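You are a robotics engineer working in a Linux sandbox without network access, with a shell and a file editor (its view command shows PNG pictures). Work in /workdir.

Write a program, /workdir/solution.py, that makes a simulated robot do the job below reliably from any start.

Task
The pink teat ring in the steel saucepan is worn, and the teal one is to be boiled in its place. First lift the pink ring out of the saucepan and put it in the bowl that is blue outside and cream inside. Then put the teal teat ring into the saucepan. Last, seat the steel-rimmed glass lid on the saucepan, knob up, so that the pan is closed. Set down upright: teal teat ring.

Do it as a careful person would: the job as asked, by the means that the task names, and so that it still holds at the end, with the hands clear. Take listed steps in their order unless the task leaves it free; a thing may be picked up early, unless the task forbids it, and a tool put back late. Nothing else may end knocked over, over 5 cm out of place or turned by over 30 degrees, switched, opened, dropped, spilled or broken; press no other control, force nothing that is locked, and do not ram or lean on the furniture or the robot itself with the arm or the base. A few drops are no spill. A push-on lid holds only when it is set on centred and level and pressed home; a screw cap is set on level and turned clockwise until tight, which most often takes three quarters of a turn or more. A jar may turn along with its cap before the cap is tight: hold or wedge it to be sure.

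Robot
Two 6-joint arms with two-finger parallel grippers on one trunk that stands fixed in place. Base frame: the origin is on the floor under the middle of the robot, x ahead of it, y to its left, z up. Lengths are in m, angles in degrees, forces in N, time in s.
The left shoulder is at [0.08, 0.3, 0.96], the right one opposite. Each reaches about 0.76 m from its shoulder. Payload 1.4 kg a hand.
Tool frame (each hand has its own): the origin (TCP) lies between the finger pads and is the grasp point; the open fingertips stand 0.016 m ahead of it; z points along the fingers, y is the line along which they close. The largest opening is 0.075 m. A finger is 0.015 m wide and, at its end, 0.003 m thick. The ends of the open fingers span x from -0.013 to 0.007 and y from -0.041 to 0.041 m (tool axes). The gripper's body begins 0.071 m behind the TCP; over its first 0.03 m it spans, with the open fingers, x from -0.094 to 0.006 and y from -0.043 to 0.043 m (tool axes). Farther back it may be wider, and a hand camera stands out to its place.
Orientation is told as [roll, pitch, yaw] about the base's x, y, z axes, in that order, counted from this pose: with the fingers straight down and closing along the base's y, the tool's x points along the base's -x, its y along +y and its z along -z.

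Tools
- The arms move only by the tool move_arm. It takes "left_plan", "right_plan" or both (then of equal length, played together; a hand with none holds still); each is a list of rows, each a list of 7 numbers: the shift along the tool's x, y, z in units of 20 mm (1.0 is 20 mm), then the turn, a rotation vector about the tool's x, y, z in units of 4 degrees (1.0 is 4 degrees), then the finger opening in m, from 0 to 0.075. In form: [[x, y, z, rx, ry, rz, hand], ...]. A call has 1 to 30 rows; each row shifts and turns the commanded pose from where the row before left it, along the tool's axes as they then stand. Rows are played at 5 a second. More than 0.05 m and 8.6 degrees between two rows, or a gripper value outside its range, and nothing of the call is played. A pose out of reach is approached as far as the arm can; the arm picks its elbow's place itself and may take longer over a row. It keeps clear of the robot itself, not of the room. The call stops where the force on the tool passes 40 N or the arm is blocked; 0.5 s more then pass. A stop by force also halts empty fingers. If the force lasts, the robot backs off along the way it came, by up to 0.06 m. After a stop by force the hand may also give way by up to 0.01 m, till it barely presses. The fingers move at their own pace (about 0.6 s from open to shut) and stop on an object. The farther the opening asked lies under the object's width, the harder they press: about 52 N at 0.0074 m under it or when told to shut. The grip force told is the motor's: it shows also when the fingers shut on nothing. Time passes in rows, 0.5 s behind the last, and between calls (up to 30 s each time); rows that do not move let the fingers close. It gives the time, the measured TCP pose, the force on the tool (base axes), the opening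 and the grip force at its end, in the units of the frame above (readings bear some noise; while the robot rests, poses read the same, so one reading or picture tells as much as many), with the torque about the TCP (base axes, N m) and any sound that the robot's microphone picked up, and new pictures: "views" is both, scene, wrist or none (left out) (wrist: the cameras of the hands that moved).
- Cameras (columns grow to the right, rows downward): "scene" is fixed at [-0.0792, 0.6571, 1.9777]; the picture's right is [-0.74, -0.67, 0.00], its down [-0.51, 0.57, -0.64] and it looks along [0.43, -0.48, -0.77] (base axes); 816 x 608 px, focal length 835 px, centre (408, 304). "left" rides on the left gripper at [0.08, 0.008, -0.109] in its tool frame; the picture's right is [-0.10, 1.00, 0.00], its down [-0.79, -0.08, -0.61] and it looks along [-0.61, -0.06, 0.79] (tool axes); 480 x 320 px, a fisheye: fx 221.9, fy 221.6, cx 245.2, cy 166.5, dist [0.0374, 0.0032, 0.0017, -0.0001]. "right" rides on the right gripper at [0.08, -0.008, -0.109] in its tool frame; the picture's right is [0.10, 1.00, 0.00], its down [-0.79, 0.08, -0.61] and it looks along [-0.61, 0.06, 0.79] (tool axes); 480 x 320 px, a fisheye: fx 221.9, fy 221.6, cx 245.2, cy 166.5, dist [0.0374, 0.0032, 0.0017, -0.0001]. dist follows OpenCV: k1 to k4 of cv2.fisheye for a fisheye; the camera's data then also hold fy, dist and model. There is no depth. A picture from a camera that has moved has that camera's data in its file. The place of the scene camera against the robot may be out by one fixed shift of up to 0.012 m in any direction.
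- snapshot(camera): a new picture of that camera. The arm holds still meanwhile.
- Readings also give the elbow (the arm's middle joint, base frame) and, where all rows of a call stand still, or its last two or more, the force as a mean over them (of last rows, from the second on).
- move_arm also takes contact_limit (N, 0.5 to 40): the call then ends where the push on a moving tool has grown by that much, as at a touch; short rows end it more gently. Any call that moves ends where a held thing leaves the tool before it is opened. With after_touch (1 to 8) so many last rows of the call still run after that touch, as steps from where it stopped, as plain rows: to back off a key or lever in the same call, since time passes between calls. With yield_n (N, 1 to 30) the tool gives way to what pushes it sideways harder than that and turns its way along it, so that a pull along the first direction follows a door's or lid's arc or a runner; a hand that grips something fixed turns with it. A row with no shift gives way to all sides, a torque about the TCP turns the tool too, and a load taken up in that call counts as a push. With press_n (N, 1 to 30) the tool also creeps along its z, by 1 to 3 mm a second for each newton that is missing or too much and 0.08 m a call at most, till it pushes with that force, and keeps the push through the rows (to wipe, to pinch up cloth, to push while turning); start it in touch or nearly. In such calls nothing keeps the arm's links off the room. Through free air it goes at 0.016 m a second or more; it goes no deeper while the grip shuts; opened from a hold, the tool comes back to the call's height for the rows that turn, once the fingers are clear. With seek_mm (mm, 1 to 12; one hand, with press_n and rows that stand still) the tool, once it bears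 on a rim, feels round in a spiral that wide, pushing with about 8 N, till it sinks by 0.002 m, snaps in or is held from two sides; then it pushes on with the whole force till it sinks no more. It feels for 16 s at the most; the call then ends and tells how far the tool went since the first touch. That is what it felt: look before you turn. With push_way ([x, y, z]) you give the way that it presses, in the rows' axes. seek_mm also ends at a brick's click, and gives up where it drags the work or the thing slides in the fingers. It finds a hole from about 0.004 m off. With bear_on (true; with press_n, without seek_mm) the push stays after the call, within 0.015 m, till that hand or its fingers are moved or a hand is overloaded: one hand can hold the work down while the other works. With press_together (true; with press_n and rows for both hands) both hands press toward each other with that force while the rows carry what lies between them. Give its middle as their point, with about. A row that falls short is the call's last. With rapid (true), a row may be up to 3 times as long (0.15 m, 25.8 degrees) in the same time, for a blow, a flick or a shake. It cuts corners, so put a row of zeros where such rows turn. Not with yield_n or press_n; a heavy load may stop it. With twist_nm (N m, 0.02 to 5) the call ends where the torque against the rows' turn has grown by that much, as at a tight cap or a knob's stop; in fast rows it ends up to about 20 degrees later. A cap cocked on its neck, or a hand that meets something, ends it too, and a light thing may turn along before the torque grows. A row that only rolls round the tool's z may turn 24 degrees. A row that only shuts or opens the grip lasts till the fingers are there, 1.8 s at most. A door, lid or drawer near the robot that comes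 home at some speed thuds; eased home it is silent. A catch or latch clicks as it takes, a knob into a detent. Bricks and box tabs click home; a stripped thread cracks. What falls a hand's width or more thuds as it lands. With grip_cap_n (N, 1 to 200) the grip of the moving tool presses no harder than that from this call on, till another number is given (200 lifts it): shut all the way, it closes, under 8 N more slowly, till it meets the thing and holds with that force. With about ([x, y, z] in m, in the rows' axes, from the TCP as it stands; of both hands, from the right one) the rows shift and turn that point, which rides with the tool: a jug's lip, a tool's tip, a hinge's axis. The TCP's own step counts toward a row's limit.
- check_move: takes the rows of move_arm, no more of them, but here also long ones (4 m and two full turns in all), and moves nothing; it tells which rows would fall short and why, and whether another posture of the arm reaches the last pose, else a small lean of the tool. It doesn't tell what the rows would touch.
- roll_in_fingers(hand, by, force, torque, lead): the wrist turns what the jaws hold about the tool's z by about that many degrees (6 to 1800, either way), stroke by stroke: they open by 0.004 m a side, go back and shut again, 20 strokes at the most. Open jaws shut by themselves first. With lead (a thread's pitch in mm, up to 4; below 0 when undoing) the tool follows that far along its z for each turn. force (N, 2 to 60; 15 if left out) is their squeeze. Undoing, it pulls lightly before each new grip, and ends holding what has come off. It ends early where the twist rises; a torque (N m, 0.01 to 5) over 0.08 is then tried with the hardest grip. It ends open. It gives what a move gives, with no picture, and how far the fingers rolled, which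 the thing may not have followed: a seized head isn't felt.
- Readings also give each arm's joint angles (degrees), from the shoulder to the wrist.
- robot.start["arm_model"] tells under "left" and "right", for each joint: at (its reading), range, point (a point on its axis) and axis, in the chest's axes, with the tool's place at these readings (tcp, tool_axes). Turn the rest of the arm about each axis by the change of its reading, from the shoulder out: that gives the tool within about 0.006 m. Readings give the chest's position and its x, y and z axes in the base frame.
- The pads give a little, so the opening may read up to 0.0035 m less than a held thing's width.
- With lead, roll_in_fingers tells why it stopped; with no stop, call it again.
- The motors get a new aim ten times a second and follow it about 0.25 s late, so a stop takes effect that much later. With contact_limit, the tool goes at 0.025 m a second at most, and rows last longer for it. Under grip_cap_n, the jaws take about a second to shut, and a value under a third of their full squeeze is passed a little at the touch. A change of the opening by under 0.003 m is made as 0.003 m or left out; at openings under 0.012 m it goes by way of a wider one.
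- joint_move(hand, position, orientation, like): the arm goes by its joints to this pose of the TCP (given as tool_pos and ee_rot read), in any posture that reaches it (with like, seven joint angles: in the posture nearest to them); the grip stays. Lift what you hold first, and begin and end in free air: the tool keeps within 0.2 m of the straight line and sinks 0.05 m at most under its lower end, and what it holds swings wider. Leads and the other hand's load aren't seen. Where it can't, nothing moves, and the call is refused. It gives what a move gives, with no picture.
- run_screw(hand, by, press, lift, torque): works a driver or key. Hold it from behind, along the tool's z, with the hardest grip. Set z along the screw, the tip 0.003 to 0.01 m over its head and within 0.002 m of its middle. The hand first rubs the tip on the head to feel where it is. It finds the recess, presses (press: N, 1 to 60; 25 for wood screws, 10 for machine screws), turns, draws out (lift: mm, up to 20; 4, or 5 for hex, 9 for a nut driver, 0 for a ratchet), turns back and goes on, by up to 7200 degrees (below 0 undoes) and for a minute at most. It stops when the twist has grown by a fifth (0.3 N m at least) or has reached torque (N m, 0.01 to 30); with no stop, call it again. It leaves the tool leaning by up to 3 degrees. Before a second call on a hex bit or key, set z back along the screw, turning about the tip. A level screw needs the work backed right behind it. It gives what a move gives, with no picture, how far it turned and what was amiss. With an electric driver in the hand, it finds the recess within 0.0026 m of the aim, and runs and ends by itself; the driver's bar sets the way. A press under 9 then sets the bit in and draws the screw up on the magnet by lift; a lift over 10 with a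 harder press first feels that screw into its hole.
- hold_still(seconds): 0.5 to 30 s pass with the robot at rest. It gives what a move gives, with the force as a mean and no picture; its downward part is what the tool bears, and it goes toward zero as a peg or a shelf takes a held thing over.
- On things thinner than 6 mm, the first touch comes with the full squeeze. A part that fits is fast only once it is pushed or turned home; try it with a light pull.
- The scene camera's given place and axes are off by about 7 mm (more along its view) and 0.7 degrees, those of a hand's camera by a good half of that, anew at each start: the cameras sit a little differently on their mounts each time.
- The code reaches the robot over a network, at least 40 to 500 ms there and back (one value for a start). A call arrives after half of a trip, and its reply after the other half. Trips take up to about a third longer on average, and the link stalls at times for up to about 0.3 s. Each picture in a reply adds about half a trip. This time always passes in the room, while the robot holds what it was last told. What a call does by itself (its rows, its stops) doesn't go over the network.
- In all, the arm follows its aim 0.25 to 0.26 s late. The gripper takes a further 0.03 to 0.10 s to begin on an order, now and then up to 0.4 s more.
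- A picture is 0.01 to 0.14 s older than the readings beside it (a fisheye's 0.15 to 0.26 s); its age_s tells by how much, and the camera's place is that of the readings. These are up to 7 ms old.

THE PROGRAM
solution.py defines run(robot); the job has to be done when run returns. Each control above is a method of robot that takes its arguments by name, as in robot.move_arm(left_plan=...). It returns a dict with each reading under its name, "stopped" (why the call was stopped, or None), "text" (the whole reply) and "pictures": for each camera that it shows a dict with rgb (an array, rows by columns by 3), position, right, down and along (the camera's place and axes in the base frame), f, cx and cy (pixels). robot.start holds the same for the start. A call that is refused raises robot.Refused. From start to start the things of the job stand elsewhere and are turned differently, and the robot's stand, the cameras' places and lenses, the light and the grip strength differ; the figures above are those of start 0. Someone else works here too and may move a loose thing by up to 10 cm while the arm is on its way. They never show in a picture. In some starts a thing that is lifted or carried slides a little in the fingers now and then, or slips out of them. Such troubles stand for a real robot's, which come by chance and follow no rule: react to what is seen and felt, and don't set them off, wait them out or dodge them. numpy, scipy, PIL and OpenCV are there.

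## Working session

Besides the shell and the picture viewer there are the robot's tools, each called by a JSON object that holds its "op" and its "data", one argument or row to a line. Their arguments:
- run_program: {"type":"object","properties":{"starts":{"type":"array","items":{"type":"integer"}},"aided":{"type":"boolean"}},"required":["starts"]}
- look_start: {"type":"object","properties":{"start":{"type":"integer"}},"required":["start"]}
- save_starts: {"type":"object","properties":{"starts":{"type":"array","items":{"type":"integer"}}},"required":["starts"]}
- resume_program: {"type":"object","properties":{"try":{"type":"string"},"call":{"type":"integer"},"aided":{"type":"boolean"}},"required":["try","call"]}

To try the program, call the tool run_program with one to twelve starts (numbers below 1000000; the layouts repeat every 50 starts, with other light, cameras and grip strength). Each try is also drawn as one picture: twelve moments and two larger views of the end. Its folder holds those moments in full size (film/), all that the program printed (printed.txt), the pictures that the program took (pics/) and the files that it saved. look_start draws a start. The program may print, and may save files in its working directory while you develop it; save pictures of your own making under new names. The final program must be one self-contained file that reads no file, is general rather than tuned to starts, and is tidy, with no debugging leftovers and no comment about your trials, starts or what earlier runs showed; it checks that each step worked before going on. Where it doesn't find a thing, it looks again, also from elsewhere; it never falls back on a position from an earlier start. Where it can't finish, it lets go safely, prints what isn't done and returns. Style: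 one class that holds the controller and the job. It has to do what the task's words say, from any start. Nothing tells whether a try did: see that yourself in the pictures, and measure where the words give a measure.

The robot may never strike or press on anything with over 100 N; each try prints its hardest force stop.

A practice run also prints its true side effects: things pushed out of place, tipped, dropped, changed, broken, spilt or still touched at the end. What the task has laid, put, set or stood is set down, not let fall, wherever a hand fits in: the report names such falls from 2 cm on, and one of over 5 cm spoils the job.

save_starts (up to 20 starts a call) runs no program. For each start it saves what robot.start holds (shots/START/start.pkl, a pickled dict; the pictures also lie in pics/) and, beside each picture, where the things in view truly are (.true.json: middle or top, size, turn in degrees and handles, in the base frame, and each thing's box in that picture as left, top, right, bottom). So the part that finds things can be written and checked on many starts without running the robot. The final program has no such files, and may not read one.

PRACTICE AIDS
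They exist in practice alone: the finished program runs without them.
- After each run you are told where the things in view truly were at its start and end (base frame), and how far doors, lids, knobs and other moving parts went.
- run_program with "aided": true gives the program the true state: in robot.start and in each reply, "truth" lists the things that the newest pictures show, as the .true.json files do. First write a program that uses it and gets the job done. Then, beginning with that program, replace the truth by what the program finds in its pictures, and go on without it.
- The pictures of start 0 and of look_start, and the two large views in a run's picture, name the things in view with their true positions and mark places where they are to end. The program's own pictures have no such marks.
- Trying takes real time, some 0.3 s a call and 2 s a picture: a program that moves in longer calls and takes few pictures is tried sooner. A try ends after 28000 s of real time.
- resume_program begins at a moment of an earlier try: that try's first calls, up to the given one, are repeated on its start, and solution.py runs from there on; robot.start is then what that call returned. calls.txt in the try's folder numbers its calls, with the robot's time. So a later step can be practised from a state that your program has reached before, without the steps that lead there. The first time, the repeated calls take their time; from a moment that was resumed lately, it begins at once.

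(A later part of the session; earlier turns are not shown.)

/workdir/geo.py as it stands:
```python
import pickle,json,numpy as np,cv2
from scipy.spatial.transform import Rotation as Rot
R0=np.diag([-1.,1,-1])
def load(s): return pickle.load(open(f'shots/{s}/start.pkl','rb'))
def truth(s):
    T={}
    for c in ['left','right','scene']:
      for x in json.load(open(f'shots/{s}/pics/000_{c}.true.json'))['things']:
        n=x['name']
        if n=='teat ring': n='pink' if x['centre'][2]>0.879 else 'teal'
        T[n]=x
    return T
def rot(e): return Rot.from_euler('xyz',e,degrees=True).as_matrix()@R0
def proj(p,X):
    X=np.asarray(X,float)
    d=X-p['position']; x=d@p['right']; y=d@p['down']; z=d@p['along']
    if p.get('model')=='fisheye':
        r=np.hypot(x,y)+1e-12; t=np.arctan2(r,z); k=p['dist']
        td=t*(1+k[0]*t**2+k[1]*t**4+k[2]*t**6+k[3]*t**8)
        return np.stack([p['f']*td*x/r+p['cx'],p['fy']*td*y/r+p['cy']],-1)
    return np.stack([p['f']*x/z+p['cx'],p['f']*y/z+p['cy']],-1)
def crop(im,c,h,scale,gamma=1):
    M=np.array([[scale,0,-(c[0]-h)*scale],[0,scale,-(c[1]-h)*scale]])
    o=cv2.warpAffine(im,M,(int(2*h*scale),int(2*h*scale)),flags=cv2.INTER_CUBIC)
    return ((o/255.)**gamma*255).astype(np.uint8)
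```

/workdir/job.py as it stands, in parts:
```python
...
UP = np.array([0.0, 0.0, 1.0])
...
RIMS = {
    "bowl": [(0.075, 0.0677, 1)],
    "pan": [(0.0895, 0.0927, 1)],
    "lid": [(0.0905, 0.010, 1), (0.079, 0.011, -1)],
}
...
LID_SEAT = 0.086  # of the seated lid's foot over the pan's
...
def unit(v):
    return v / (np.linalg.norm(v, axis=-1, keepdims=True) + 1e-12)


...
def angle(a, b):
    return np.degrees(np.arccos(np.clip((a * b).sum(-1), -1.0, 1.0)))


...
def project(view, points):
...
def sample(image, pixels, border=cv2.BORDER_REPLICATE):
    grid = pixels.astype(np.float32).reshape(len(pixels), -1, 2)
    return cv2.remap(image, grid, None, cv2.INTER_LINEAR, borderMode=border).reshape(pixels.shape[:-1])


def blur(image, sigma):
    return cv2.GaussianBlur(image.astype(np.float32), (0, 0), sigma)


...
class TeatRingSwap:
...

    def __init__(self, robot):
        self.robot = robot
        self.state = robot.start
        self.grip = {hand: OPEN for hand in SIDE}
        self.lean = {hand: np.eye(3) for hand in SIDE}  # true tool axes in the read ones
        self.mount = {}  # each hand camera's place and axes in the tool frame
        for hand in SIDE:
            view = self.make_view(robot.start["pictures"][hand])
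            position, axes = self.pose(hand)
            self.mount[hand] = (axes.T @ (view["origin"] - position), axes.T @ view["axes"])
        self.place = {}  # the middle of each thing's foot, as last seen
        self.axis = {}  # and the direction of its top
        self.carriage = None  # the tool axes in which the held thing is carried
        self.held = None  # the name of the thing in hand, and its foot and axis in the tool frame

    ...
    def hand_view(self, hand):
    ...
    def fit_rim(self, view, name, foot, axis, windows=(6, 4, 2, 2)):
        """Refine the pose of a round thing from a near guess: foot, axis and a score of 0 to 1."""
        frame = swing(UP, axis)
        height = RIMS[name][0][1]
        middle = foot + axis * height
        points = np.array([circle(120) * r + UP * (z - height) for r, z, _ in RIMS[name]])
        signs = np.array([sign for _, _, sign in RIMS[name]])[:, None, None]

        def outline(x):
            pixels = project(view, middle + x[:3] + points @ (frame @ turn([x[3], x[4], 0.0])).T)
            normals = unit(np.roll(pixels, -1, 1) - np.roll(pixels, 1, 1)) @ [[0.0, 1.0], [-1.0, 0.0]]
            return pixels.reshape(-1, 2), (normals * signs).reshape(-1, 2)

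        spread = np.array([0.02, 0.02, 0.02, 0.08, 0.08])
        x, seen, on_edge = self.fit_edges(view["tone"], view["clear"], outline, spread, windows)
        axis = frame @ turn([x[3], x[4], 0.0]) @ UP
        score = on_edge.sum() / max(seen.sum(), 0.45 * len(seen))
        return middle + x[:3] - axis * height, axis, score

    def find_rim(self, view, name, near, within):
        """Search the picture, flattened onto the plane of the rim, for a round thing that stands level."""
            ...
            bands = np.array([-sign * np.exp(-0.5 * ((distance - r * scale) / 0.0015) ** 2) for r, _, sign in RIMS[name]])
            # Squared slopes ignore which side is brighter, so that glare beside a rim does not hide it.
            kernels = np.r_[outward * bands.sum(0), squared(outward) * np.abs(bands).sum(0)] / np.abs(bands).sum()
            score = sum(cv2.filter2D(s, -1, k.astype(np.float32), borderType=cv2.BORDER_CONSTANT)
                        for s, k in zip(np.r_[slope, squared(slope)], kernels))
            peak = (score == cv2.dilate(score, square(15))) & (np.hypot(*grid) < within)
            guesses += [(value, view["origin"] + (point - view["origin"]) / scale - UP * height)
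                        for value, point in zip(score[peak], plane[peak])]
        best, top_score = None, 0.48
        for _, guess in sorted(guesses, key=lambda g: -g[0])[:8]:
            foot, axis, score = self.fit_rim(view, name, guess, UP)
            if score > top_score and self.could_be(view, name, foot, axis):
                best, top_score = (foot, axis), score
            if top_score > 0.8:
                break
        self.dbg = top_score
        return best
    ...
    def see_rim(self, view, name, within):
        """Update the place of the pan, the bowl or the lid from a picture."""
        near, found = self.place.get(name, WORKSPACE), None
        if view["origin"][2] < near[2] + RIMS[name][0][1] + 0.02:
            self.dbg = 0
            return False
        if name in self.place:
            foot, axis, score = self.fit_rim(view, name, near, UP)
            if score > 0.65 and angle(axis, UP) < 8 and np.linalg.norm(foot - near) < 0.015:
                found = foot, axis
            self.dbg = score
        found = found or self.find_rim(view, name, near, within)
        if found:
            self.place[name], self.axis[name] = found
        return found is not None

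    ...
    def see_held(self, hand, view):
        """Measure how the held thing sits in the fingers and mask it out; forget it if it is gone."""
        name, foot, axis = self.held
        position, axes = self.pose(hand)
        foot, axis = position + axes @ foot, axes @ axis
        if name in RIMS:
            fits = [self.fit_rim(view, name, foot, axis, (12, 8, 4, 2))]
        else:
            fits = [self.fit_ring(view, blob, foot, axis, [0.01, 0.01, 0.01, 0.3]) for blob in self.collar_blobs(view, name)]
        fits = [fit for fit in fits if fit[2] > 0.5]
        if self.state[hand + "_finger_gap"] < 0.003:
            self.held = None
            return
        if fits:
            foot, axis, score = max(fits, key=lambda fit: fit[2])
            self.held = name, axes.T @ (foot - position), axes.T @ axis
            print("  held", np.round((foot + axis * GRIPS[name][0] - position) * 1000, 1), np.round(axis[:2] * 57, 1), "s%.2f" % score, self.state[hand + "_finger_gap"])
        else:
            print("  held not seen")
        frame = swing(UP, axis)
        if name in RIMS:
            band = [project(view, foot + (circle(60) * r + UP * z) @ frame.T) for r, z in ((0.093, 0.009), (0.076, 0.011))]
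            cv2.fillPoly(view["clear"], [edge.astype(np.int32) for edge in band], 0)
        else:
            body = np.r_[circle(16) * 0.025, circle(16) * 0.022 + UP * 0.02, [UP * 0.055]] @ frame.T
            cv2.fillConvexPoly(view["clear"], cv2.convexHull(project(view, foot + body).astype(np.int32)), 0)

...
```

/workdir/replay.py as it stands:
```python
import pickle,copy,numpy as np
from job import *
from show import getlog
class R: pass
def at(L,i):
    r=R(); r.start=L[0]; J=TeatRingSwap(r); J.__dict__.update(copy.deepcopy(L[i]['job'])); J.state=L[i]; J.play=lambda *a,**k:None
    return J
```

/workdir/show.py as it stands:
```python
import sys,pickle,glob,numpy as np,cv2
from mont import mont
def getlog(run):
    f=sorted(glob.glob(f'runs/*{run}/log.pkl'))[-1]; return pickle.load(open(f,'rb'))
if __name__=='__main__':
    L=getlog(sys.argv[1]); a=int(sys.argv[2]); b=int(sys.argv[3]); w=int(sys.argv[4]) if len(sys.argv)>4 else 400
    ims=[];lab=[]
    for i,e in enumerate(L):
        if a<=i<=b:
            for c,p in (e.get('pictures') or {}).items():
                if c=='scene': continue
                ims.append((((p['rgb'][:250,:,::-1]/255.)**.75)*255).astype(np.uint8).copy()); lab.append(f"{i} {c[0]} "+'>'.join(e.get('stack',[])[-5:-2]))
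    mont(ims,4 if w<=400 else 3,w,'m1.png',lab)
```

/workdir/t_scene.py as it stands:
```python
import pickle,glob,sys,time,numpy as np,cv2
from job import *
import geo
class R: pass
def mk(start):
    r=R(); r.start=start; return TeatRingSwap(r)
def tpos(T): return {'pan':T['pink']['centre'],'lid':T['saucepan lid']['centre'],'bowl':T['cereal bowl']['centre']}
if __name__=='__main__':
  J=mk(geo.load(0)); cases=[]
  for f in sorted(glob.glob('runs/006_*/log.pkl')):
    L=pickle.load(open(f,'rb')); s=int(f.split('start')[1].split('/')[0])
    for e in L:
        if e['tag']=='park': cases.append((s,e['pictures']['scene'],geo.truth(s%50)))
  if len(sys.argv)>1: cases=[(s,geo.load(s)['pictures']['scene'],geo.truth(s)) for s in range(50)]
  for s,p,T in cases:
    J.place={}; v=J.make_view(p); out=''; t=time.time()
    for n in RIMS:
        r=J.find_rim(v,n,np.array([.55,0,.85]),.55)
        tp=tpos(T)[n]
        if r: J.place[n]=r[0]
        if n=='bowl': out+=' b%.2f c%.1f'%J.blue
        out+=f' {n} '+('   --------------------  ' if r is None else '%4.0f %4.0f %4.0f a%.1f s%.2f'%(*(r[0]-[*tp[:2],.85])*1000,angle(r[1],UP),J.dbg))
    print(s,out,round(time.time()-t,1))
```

View /workdir/m1.png

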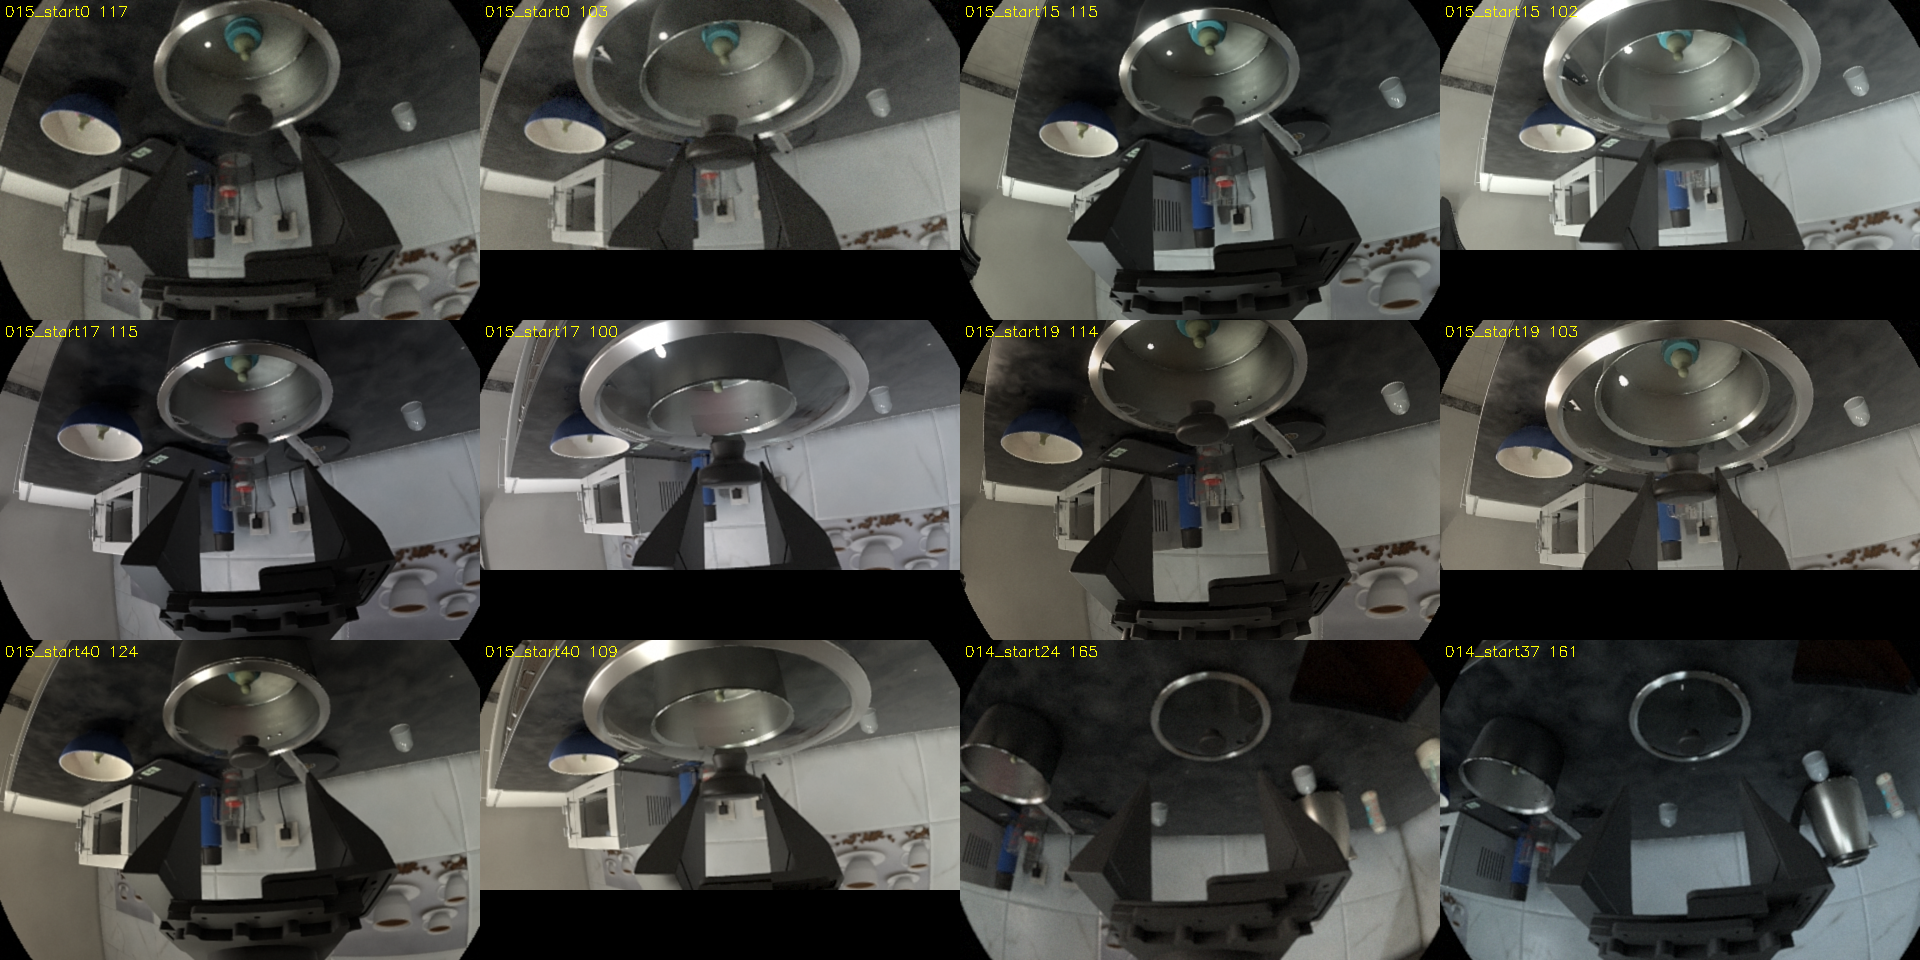

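```bash
cd /workdir && cat > t_knob.py <<'E'
from replay import *
import glob
def knob(view,foot,axis):
    side=unit(np.cross(foot-view['origin'],UP))
    out=[]
    for z in (0.038,0.045):
        g=sample(blur(view['grey'],1.0),project(view,foot+axis*z+np.array([-.04,-.03,-.006,0,.006,.03,.04])[:,None]*side))
        out.append(g[2:5].mean()/max(g[:2].mean(),g[5:].mean()))
    return np.round(out,2)
for run in ('015_start0','015_start15','015_start17','015_start19','015_start40','014_start0','014_start15'):
    L=getlog(run)
    for i,e in enumerate(L):
        for c in (e.get('pictures') or {}):
            if i==0 or c=='scene' or e['job']['held'] or 'pan' not in e['job']['place']: continue
            J=at(L,i); v=J.hand_view(c); p=J.place['pan']
            if 'confirm' not in e['stack']: continue
            r=J.find_rim(v,'lid',p+UP*LID_SEAT,0.05)
            if r: print(run,i,c,'SEATED' if J.place['lid'][2]>0.9 else 'bare','s%.2f'%J.dbg,np.round((r[0]-p-UP*LID_SEAT)*1000),knob(v,*r))
E
python t_knob.py
```

```text
015_start0 13 right bare s0.51 [  4.  11. -18.] [2.34 1.21]
015_start0 14 right bare s0.50 [  8.   8. -17.] [2.06 1.21]
015_start0 16 right bare s0.55 [ 14.   2. -14.] [1.13 1.5 ]
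015_start0 17 right bare s0.54 [ 2.  1. -5.] [1.11 1.48]
015_start0 19 right bare s0.52 [ 2.  2. -5.] [1.08 1.4 ]
015_start0 20 right bare s0.52 [ 2.  1. -5.] [1.09 1.41]
015_start0 46 right bare s0.55 [-8.  6. -5.] [1.84 1.5 ]
015_start0 47 right bare s0.51 [-4.  9. -7.] [1.89 1.18]
015_start0 50 left bare s0.54 [-2. -7.  3.] [0.61 0.51]
015_start0 51 left bare s0.54 [ 2. -1. -5.] [0.65 0.6 ]
015_start0 53 left bare s0.51 [ 5.  4. -9.] [0.53 0.91]
015_start0 54 left bare s0.52 [ 4.  3. -8.] [0.5  0.98]
015_start0 57 left bare s0.54 [ 0.  3. -6.] [0.89 0.87]
015_start0 59 left bare s0.57 [ 19. -14. -18.] [0.91 0.42]
015_start0 86 left bare s0.53 [-7.  1. -7.] [0.49 0.55]
015_start0 87 left bare s0.53 [ 1. -1. -5.] [0.58 0.66]
015_start0 90 left bare s0.50 [  6.   2. -10.] [0.61 0.97]
015_start0 116 left SEATED s0.72 [-1. -2. -4.] [0.21 0.34]
015_start0 117 left SEATED s0.74 [-1. -3. -4.] [0.23 0.35]
015_start15 13 right bare s0.51 [35. 11. -3.] [1.6  1.16]
015_start15 15 right bare s0.53 [ 29.  10. -13.] [1.57 1.34]
015_start15 17 right bare s0.58 [ 3. 10. -5.] [1.26 1.25]
015_start15 18 right bare s0.56 [ 1.  1. -5.] [1.23 1.3 ]
015_start15 23 right bare s0.57 [ 1.  1. -5.] [1.3  1.26]
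015_start15 48 right bare s0.53 [20. -6. -7.] [1.58 1.23]
015_start15 49 right bare s0.53 [19. -6. -9.] [1.57 1.25]
015_start15 52 left bare s0.55 [ -3.  -5. -12.] [0.65 0.49]
015_start15 53 left bare s0.56 [ 2. -1. -5.] [0.63 0.64]
015_start15 55 left bare s0.53 [  9.  -4. -13.] [0.68 0.88]
015_start15 56 left bare s0.53 [ 13.  -9. -10.] [0.71 0.9 ]
015_start15 59 left bare s0.52 [ 4. -6. -5.] [0.71 0.51]
015_start15 60 left bare s0.52 [ 4. -6. -5.] [0.7 0.5]
015_start15 85 left bare s0.55 [ 1. -2. -5.] [0.83 0.67]
015_start15 86 left bare s0.55 [ 2. -1. -5.] [0.84 0.67]
015_start15 89 left bare s0.54 [ 10.  -8. -14.] [0.82 0.96]
015_start15 115 left SEATED s0.72 [-2.  1. -1.] [0.24 0.55]
015_start17 13 right bare s0.49 [  2.  13. -18.] [1.9  0.95]
015_start17 14 right bare s0.48 [  3.  14. -15.] [1.83 0.92]
015_start17 16 right bare s0.54 [  8.  11. -13.] [1.36 1.33]
015_start17 17 right bare s0.56 [ 2.  1. -5.] [1.36 1.3 ]
015_start17 19 right bare s0.54 [ 2.  1. -5.] [1.29 1.27]
015_start17 20 right bare s0.55 [ 2.  1. -5.] [1.31 1.29]
015_start17 50 left bare s0.53 [-3.  1. -8.] [0.48 0.34]
015_start17 51 left bare s0.53 [ 2. -1. -5.] [0.52 0.3 ]
015_start17 53 left bare s0.52 [ -2.  -8. -10.] [0.37 1.31]
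015_start17 54 left bare s0.52 [ -3.  -8. -10.] [0.37 1.31]
015_start17 57 left bare s0.52 [-2. -3. -9.] [0.36 1.43]
015_start17 58 left bare s0.52 [-3. -2. -9.] [0.37 1.37]
015_start17 83 left bare s0.57 [ 2. -1. -4.] [0.53 0.83]
015_start17 84 left bare s0.55 [ 2. -1. -4.] [0.52 0.84]
015_start17 87 left bare s0.53 [-6. -9. -8.] [0.48 1.13]
015_start17 114 left SEATED s0.69 [-3. -3. -2.] [0.19 0.17]
015_start17 115 left SEATED s0.68 [-3. -3. -2.] [0.2  0.18]
015_start19 13 right bare s0.49 [-35.   1.  -9.] [1.62 0.8 ]
015_start19 14 right bare s0.52 [-42. -10.   5.] [1.87 1.53]
015_start19 16 right bare s0.55 [-25.  18.   5.] [1.51 1.27]
015_start19 17 right bare s0.54 [ 1.  1. -5.] [1.49 1.24]
015_start19 19 right bare s0.55 [ 2.  1. -5.] [1.54 1.18]
015_start19 20 right bare s0.55 [ 1.  1. -5.] [1.47 1.2 ]
015_start19 45 right bare s0.51 [ -1.  -5. -10.] [1.87 1.05]
015_start19 46 right bare s0.50 [  1.  -2. -10.] [1.54 1.05]
015_start19 49 left bare s0.56 [-17.   8. -15.] [0.39 0.45]
015_start19 50 left bare s0.54 [ 1. -1. -5.] [0.53 0.54]
015_start19 52 left bare s0.59 [ 15.   9. -10.] [0.74 0.96]
015_start19 54 left bare s0.61 [105. -89. -64.] [1.11 0.96]
015_start19 55 left bare s0.61 [17.  9. -7.] [0.9  0.95]
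015_start19 58 left bare s0.66 [ 22. -25. -11.] [0.82 1.18]
015_start19 59 left bare s0.66 [ 18. -20.  -7.] [0.74 1.39]
015_start19 86 left bare s0.55 [-15.  10.   1.] [0.41 0.46]
015_start19 87 left bare s0.54 [ 1. -1. -5.] [0.56 0.58]
015_start19 90 left bare s0.58 [ 14.   8. -10.] [1.28 1.06]
015_start19 114 left SEATED s0.72 [ 1. -0. -1.] [0.31 0.18]
015_start40 17 right bare s0.49 [ 2.  1. -5.] [1.51 2.62]
015_start40 20 right bare s0.48 [ 2.  1. -5.] [1.53 2.35]
015_start40 53 left bare s0.53 [  7. -21. -10.] [0.52 0.34]
015_start40 54 left bare s0.53 [ 2. -1. -5.] [0.62 0.31]
015_start40 56 left bare s0.53 [ 6. -0. -9.] [0.62 0.53]
015_start40 57 left bare s0.53 [  6.   0. -12.] [0.6  0.54]
015_start40 60 left bare s0.50 [  5.  -3. -10.] [0.51 1.15]
015_start40 61 left bare s0.51 [ 4. -1. -8.] [0.54 1.12]
015_start40 67 left bare s0.52 [-10.  19.   3.] [0.79 1.07]
015_start40 92 left bare s0.54 [ 2. -1. -4.] [0.76 0.8 ]
015_start40 93 left bare s0.53 [ 2. -1. -4.] [0.77 0.8 ]
015_start40 96 left bare s0.55 [  5.  -2. -11.] [0.74 0.36]
015_start40 123 left SEATED s0.68 [-1. -4. -5.] [0.28 0.22]
015_start40 124 left SEATED s0.68 [-1. -4. -5.] [0.27 0.22]
014_start0 13 right bare s0.53 [  4.   9. -17.] [2.23 1.18]
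014_start0 14 right bare s0.53 [  8.   7. -17.] [1.93 1.19]
014_start0 16 right bare s0.55 [ 14.   2. -14.] [1.1  1.53]
014_start0 17 right bare s0.54 [-10.  -7.  -2.] [1.3  1.13]
014_start0 19 right bare s0.53 [-10.  -8.  -1.] [1.3  1.07]
014_start0 20 right bare s0.54 [ 2.  1. -5.] [1.11 1.45]
014_start0 48 right bare s0.54 [-7.  7. -5.] [1.83 1.39]
014_start0 49 right bare s0.54 [-6.  6. -7.] [1.82 1.39]
014_start0 52 left bare s0.53 [-2. -7.  4.] [0.57 0.51]
014_start0 53 left bare s0.53 [ 2. -1. -5.] [0.58 0.57]
014_start0 55 left bare s0.48 [ 6.  3. -9.] [0.52 1.01]
014_start0 59 left bare s0.53 [ 11.  -7. -13.] [0.91 0.68]
014_start0 61 left bare s0.53 [-1.  4. -4.] [1.12 0.64]
014_start0 62 left bare s0.55 [-2.  5. -3.] [1.12 0.64]
014_start0 75 left bare s0.59 [ 23. -17. -22.] [1.04 0.47]
014_start0 76 left bare s0.55 [ 0.  4. -5.] [1.01 0.76]
014_start0 89 left bare s0.55 [ 22. -16. -20.] [0.95 0.43]
014_start0 90 left bare s0.55 [-0.  4. -5.] [0.98 0.8 ]
014_start0 103 left bare s0.56 [-1.  4. -5.] [1.   0.77]
014_start0 104 left bare s0.55 [-1.  4. -4.] [1.   0.73]
014_start0 117 left bare s0.54 [ 11.  -7. -13.] [0.97 0.67]
014_start0 118 left bare s0.54 [ 11.  -7. -13.] [0.96 0.66]
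014_start0 131 left bare s0.56 [-1.  5. -3.] [1.05 0.65]
014_start0 132 left bare s0.54 [ 0.  3. -5.] [1.03 0.63]
014_start0 145 left bare s0.54 [ 3.  1. -6.] [1.05 0.58]
014_start0 146 left bare s0.55 [ 3.  1. -7.] [1.07 0.55]
014_start15 13 right bare s0.54 [35. 11. -3.] [1.58 1.16]
014_start15 15 right bare s0.52 [ 29.  10. -12.] [1.64 1.32]
014_start15 17 right bare s0.57 [12. 16. -9.] [1.16 1.33]
014_start15 18 right bare s0.57 [ 1.  1. -5.] [1.18 1.33]
014_start15 23 right bare s0.57 [-8. -4. -1.] [1.2  1.31]
014_start15 49 right bare s0.53 [ 21. -10.  -8.] [1.47 1.33]
014_start15 50 right bare s0.54 [ 20. -10.  -9.] [1.54 1.28]
014_start15 53 left bare s0.56 [ -2.  -8. -13.] [0.63 0.5 ]
014_start15 54 left bare s0.55 [ 1. -1. -5.] [0.63 0.64]
014_start15 56 left bare s0.54 [ 14. -10. -14.] [0.71 0.99]
014_start15 57 left bare s0.54 [ 13. -10. -11.] [0.75 1.  ]
014_start15 60 left bare s0.54 [ 3. -6. -6.] [0.71 0.49]
014_start15 61 left bare s0.54 [ 3. -6. -6.] [0.72 0.49]
014_start15 87 left bare s0.55 [ 2. -0. -5.] [0.79 0.79]
014_start15 88 left bare s0.55 [ 2. -1. -5.] [0.79 0.8 ]
014_start15 91 left bare s0.56 [  9.  -7. -14.] [0.84 0.98]
014_start15 100 left bare s0.52 [  7. -11. -11.] [0.81 0.8 ]
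014_start15 101 left bare s0.50 [  7. -11. -12.] [0.76 0.82]
014_start15 112 left bare s0.50 [  8. -12. -12.] [0.78 0.71]
014_start15 123 left bare s0.52 [ 3. -1. -8.] [0.85 0.79]
014_start15 134 left bare s0.50 [  8. -11. -13.] [0.83 0.83]
014_start15 145 left bare s0.53 [ 3. -2. -7.] [0.97 0.89]
014_start15 156 left bare s0.49 [  7. -11. -12.] [0.81 0.75]
```

```bash
cd /workdir && python - <<'E'
s=open('job.py').read()
s=s.replace('''        score = on_edge.sum() / max(seen.sum(), 0.45 * len(seen))
        return middle + x[:3] - axis * height, axis, score
''','''        seen, on_edge = (flags.reshape(len(points), -1).mean(1) for flags in (seen, on_edge))
        return middle + x[:3] - axis * height, axis, np.prod(on_edge / np.maximum(seen, 0.45)) ** (1 / len(points))
''')
open('job.py','w').write(s)
E
python t_knob.py; python t_scene.py all | awk '{print $1,$(NF-6),$(NF-5),$(NF-4),$(NF-3),$(NF-1)}' | column -c 200
```

```text
015_start0 46 right bare s0.54 [-8.  6. -5.] [1.84 1.5 ]
015_start0 50 left bare s0.53 [-3. -7.  2.] [0.62 0.52]
015_start0 51 left bare s0.52 [ 1. -0. -5.] [0.64 0.6 ]
015_start0 57 left bare s0.54 [ 0.  3. -6.] [0.89 0.87]
015_start0 59 left bare s0.57 [ 19. -14. -18.] [0.91 0.42]
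015_start0 86 left bare s0.53 [-7.  1. -7.] [0.49 0.55]
015_start0 87 left bare s0.51 [-9.  5. -3.] [0.5  0.56]
015_start0 116 left SEATED s0.72 [-1. -2. -4.] [0.21 0.34]
015_start0 117 left SEATED s0.74 [-1. -3. -4.] [0.23 0.35]
015_start15 13 right bare s0.50 [32.  7. -4.] [1.44 1.37]
015_start15 17 right bare s0.52 [ 3. 10. -5.] [1.26 1.25]
015_start15 18 right bare s0.51 [-7. -5. -1.] [1.26 1.24]
015_start15 23 right bare s0.49 [-8. -4. -1.] [1.19 1.35]
015_start15 52 left bare s0.49 [-23.   9.  -6.] [0.42 0.48]
015_start15 53 left bare s0.49 [-13.   9.  -2.] [0.47 0.54]
015_start15 115 left SEATED s0.72 [-2.  1. -1.] [0.24 0.55]
015_start17 87 left bare s0.49 [  3. -19. -19.] [0.61 0.58]
015_start17 114 left SEATED s0.67 [-3. -3. -2.] [0.19 0.17]
015_start17 115 left SEATED s0.66 [-3. -3. -2.] [0.2  0.18]
015_start19 13 right bare s0.49 [-35.   1.  -9.] [1.62 0.8 ]
015_start19 19 right bare s0.52 [-23. -24.   1.] [1.81 1.82]
015_start19 45 right bare s0.51 [ -1.  -5. -10.] [1.87 1.05]
015_start19 46 right bare s0.50 [ -2.  -6. -12.] [1.86 1.04]
015_start19 49 left bare s0.56 [-17.   8. -15.] [0.39 0.45]
015_start19 50 left bare s0.54 [-13.   8.  -2.] [0.39 0.44]
015_start19 54 left bare s0.59 [105. -89. -64.] [1.11 0.96]
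015_start19 55 left bare s0.57 [110. -96. -68.] [1.12 0.97]
015_start19 58 left bare s0.65 [ 22. -25. -11.] [0.82 1.18]
015_start19 59 left bare s0.65 [ 18. -20.  -7.] [0.74 1.39]
015_start19 86 left bare s0.55 [-15.  10.   1.] [0.41 0.46]
015_start19 87 left bare s0.54 [-7.  5. -3.] [0.45 0.52]
015_start19 90 left bare s0.49 [  5.  13. -11.] [0.97 1.13]
015_start19 114 left SEATED s0.72 [ 1. -0. -1.] [0.31 0.18]
015_start40 123 left SEATED s0.68 [-1. -4. -5.] [0.28 0.22]
015_start40 124 left SEATED s0.68 [-1. -4. -5.] [0.27 0.22]
014_start0 48 right bare s0.53 [-7.  7. -5.] [1.83 1.39]
014_start0 49 right bare s0.53 [-6.  6. -7.] [1.82 1.39]
014_start0 59 left bare s0.50 [-1.  4. -4.] [0.9  0.82]
014_start0 61 left bare s0.53 [-1.  4. -4.] [1.12 0.64]
014_start0 62 left bare s0.55 [-2.  5. -3.] [1.12 0.64]
014_start0 75 left bare s0.59 [ 23. -17. -22.] [1.04 0.47]
014_start0 76 left bare s0.55 [ 0.  4. -5.] [1.01 0.76]
014_start0 89 left bare s0.54 [ 22. -16. -20.] [0.95 0.43]
014_start0 90 left bare s0.55 [-0.  4. -5.] [0.98 0.8 ]
014_start0 103 left bare s0.56 [-1.  4. -5.] [1.   0.77]
014_start0 104 left bare s0.55 [-1.  4. -4.] [1.   0.73]
014_start0 117 left bare s0.51 [-3.  7. -2.] [1.03 0.74]
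014_start0 118 left bare s0.51 [-1.  5. -5.] [0.99 0.84]
014_start0 131 left bare s0.56 [-1.  5. -3.] [1.05 0.65]
014_start0 132 left bare s0.54 [ 0.  3. -5.] [1.03 0.63]
014_start0 145 left bare s0.54 [ 3.  1. -6.] [1.05 0.58]
014_start0 146 left bare s0.55 [ 3.  1. -7.] [1.07 0.55]
014_start15 13 right bare s0.50 [33.  8. -4.] [1.4  1.36]
014_start15 17 right bare s0.49 [ 3. 11. -5.] [1.2  1.23]
014_start15 18 right bare s0.50 [-7. -3. -2.] [1.19 1.22]
014_start15 23 right bare s0.53 [-8. -4. -1.] [1.2  1.31]bash: column: command not found
```

```bash
cd /workdir && python - <<'E'
s=open('job.py').read()
s=s.replace('''        seen, on_edge = (flags.reshape(len(points), -1).mean(1) for flags in (seen, on_edge))
        return middle + x[:3] - axis * height, axis, np.prod(on_edge / np.maximum(seen, 0.45)) ** (1 / len(points))
''','''        # A band counts most where both of its edges show: that tells the lid from the bare pan.
        matched = np.sqrt(on_edge.mean() * on_edge.reshape(len(points), -1).all(0).mean())
        return middle + x[:3] - axis * height, axis, matched / max(seen.mean(), 0.45)
''')
s=s.replace("best, top_score = None, 0.48","best, top_score = None, self.least")
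s=s.replace('''    def __init__(self, robot):''','''    least = 0.48

    def __init__(self, robot):''')
open('job.py','w').write(s)
E
sed -i 's/J=at(L,i);/J=at(L,i); J.least=0.35;/' t_knob.py; python t_knob.py; python t_scene.py all | awk '{printf "%s:%s ", $1,$(NF-1)}'
```

```text
015_start0 59 left bare s0.40 [ 19. -14. -18.] [0.91 0.42]
015_start0 86 left bare s0.38 [-23.  13.  -1.] [0.53 0.62]
015_start0 87 left bare s0.39 [-9.  5. -3.] [0.5  0.56]
015_start0 116 left SEATED s0.67 [-1. -2. -4.] [0.21 0.33]
015_start0 117 left SEATED s0.68 [-1. -3. -4.] [0.23 0.35]
015_start15 17 right bare s0.38 [ 3. 10. -5.] [1.26 1.25]
015_start15 18 right bare s0.35 [-7. -5. -1.] [1.26 1.24]
015_start15 52 left bare s0.41 [-30.  13.  -4.] [0.37 0.44]
015_start15 53 left bare s0.37 [-13.   9.  -2.] [0.47 0.54]
015_start15 115 left SEATED s0.64 [-2.  1. -1.] [0.24 0.55]
015_start17 114 left SEATED s0.58 [-3. -3. -2.] [0.19 0.17]
015_start17 115 left SEATED s0.55 [-3. -3. -2.] [0.2  0.18]
015_start19 19 right bare s0.45 [-23. -24.   1.] [1.81 1.82]
015_start19 20 right bare s0.36 [-21. -23.   1.] [1.82 1.71]
015_start19 49 left bare s0.48 [-26.  12. -11.] [0.35 0.38]
015_start19 50 left bare s0.43 [-13.   8.  -2.] [0.39 0.44]
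015_start19 54 left bare s0.43 [105. -89. -64.] [1.11 0.96]
015_start19 55 left bare s0.40 [110. -96. -68.] [1.12 0.97]
015_start19 58 left bare s0.48 [ 22. -25. -11.] [0.82 1.18]
015_start19 59 left bare s0.48 [ 18. -20.  -7.] [0.74 1.39]
015_start19 86 left bare s0.44 [-15.  10.   1.] [0.41 0.46]
015_start19 87 left bare s0.42 [-13.   9.  -2.] [0.41 0.47]
015_start19 114 left SEATED s0.67 [ 1. -0. -1.] [0.31 0.18]
015_start40 123 left SEATED s0.59 [-1. -4. -5.] [0.28 0.22]
015_start40 124 left SEATED s0.58 [-1. -4. -5.] [0.27 0.22]
014_start0 75 left bare s0.42 [ 23. -17. -22.] [1.04 0.47]
014_start0 89 left bare s0.37 [ 22. -16. -20.] [0.95 0.43]
014_start0 145 left bare s0.37 [ 20. -15. -16.] [0.51 0.66]
014_start0 146 left bare s0.37 [ 31. -23. -25.] [0.65 0.37]
014_start15 53 left bare s0.38 [-21.   4.  -8.] [0.44 0.52]
014_start15 54 left bare s0.35 [-14.   9.  -2.] [0.48 0.54]
0:s0.60 1:s0.75 2:s0.77 3:s0.80 4:s0.78 5:s0.74 6:s0.74 7:s0.79 8:s0.86 9:s0.72 10:s0.59 11:s0.80 12:s0.71 13:s0.89 14:s0.79 15:s0.68 16:s0.85 17:s0.79 18:s0.68 19:s0.65 20:s0.71 21:-------------------- 22:s0.62 23:s0.85 24:s0.68 25:s0.58 26:s0.85 27:s0.71 28:s0.65 29:s0.68 30:s0.59 31:-------------------- 32:s0.62 33:s0.83 34:-------------------- 35:s0.65 36:s0.63 37:s0.59 38:s0.86 39:s0.95 40:s0.54 41:s0.80 42:s0.76 43:s0.70 44:s0.68 45:s0.67 46:s0.60 47:s0.89 48:s0.58 49:s0.68 
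```

```bash
cd /workdir && python - <<'E'
s=open('job.py').read()
s=s.replace("best, top_score = None, self.least","best, top_score = None, 0.49").replace("    least = 0.48\n\n","")
s=s.replace("fits = [fit for fit in fits if fit[2] > 0.5]","fits = [fit for fit in fits if fit[2] > (0.25 if name in RIMS else 0.5)]")
s=s.replace("if score > 0.65 and angle(axis, UP) < 8 and np.linalg.norm(foot - near) < 0.015:","if score > 0.62 and angle(axis, UP) < 8 and np.linalg.norm(foot - near) < 0.015:")
open('job.py','w').write(s)
E
cat > t_held.py <<'E'
from replay import *
for run in ('015_start0','015_start15','015_start17','015_start19','015_start40'):
    L=getlog(run)
    for i,e in enumerate(L):
        for c in (e.get('pictures') or {}):
            if i==0 or c=='scene' or not e['job']['held'] or e['job']['held'][0]!='lid': continue
            J=at(L,i); v=J.hand_view(c); print(run,i,end=' '); J.see_held(c,v)
E
python t_held.py
```

```text
015_start0 101   held [ 0.2  0.2 -6.2] [4.2 0.2] s0.69 0.0403
015_start0 103   held [ 0.8  0.  -6.2] [-0.2 -2.2] s0.61 0.0403
015_start0 105   held [ 0.8 -0.2 -6.3] [-0.9 -0.3] s0.63 0.0403
015_start0 107   held [ 0.5 -0.  -6.3] [ 2.6 -0.9] s0.55 0.0403
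015_start15 100   held [ 3.8  0.1 -5.3] [ 3.8 -0.4] s0.60 0.0401
015_start15 102   held [ 3.3 -1.8 -4.9] [-1.7 -2.2] s0.55 0.0401
015_start15 104   held [ 3.4 -2.4 -5.2] [-0.1 -0.7] s0.49 0.0401
015_start15 106   held [ 3.7 -2.1 -5. ] [ 1.6 -1. ] s0.49 0.0401
015_start17 98   held [-1.   0.  -8.1] [ 3.2 -0.2] s0.37 0.0401
015_start17 100   held [ 0.2  0.1 -9. ] [-1.9 -2.4] s0.34 0.0401
015_start17 101   held [ 0.1  0.  -9.1] [-1.8 -2.3] s0.34 0.0401
015_start17 103   held [ 0.1 -0.2 -9. ] [-0.8  0. ] s0.26 0.0401
015_start17 105   held [-0.1  0.3 -9.1] [ 1.9 -0.8] s0.28 0.0401
015_start19 101   held [ 2.3 -0.3 -4.3] [ 3.3 -0.3] s0.51 0.0403
015_start19 103   held [ 3.1 -1.6 -4. ] [ 0.  -1.1] s0.57 0.0403
015_start19 105   held [ 3.5 -1.7 -3.9] [ 0.3 -0.2] s0.56 0.0403
015_start19 107   held [ 3.5 -1.7 -3.9] [ 0.9 -0.5] s0.55 0.0403
015_start40 107   held [-0.7  0.1 -7.7] [2.7 0.4] s0.43 0.0403
015_start40 109   held [ 0.4  0.4 -8.3] [-0.8 -2.6] s0.33 0.0403
015_start40 110   held [ 0.4  0.4 -8.3] [-0.3 -2.5] s0.34 0.0403
015_start40 112   held [ 0.7  0.1 -8.4] [ 1.1 -1.5] s0.37 0.0403
015_start40 114   held [-0.3  0.  -8.2] [ 1.4 -0.6] s0.36 0.0403
```

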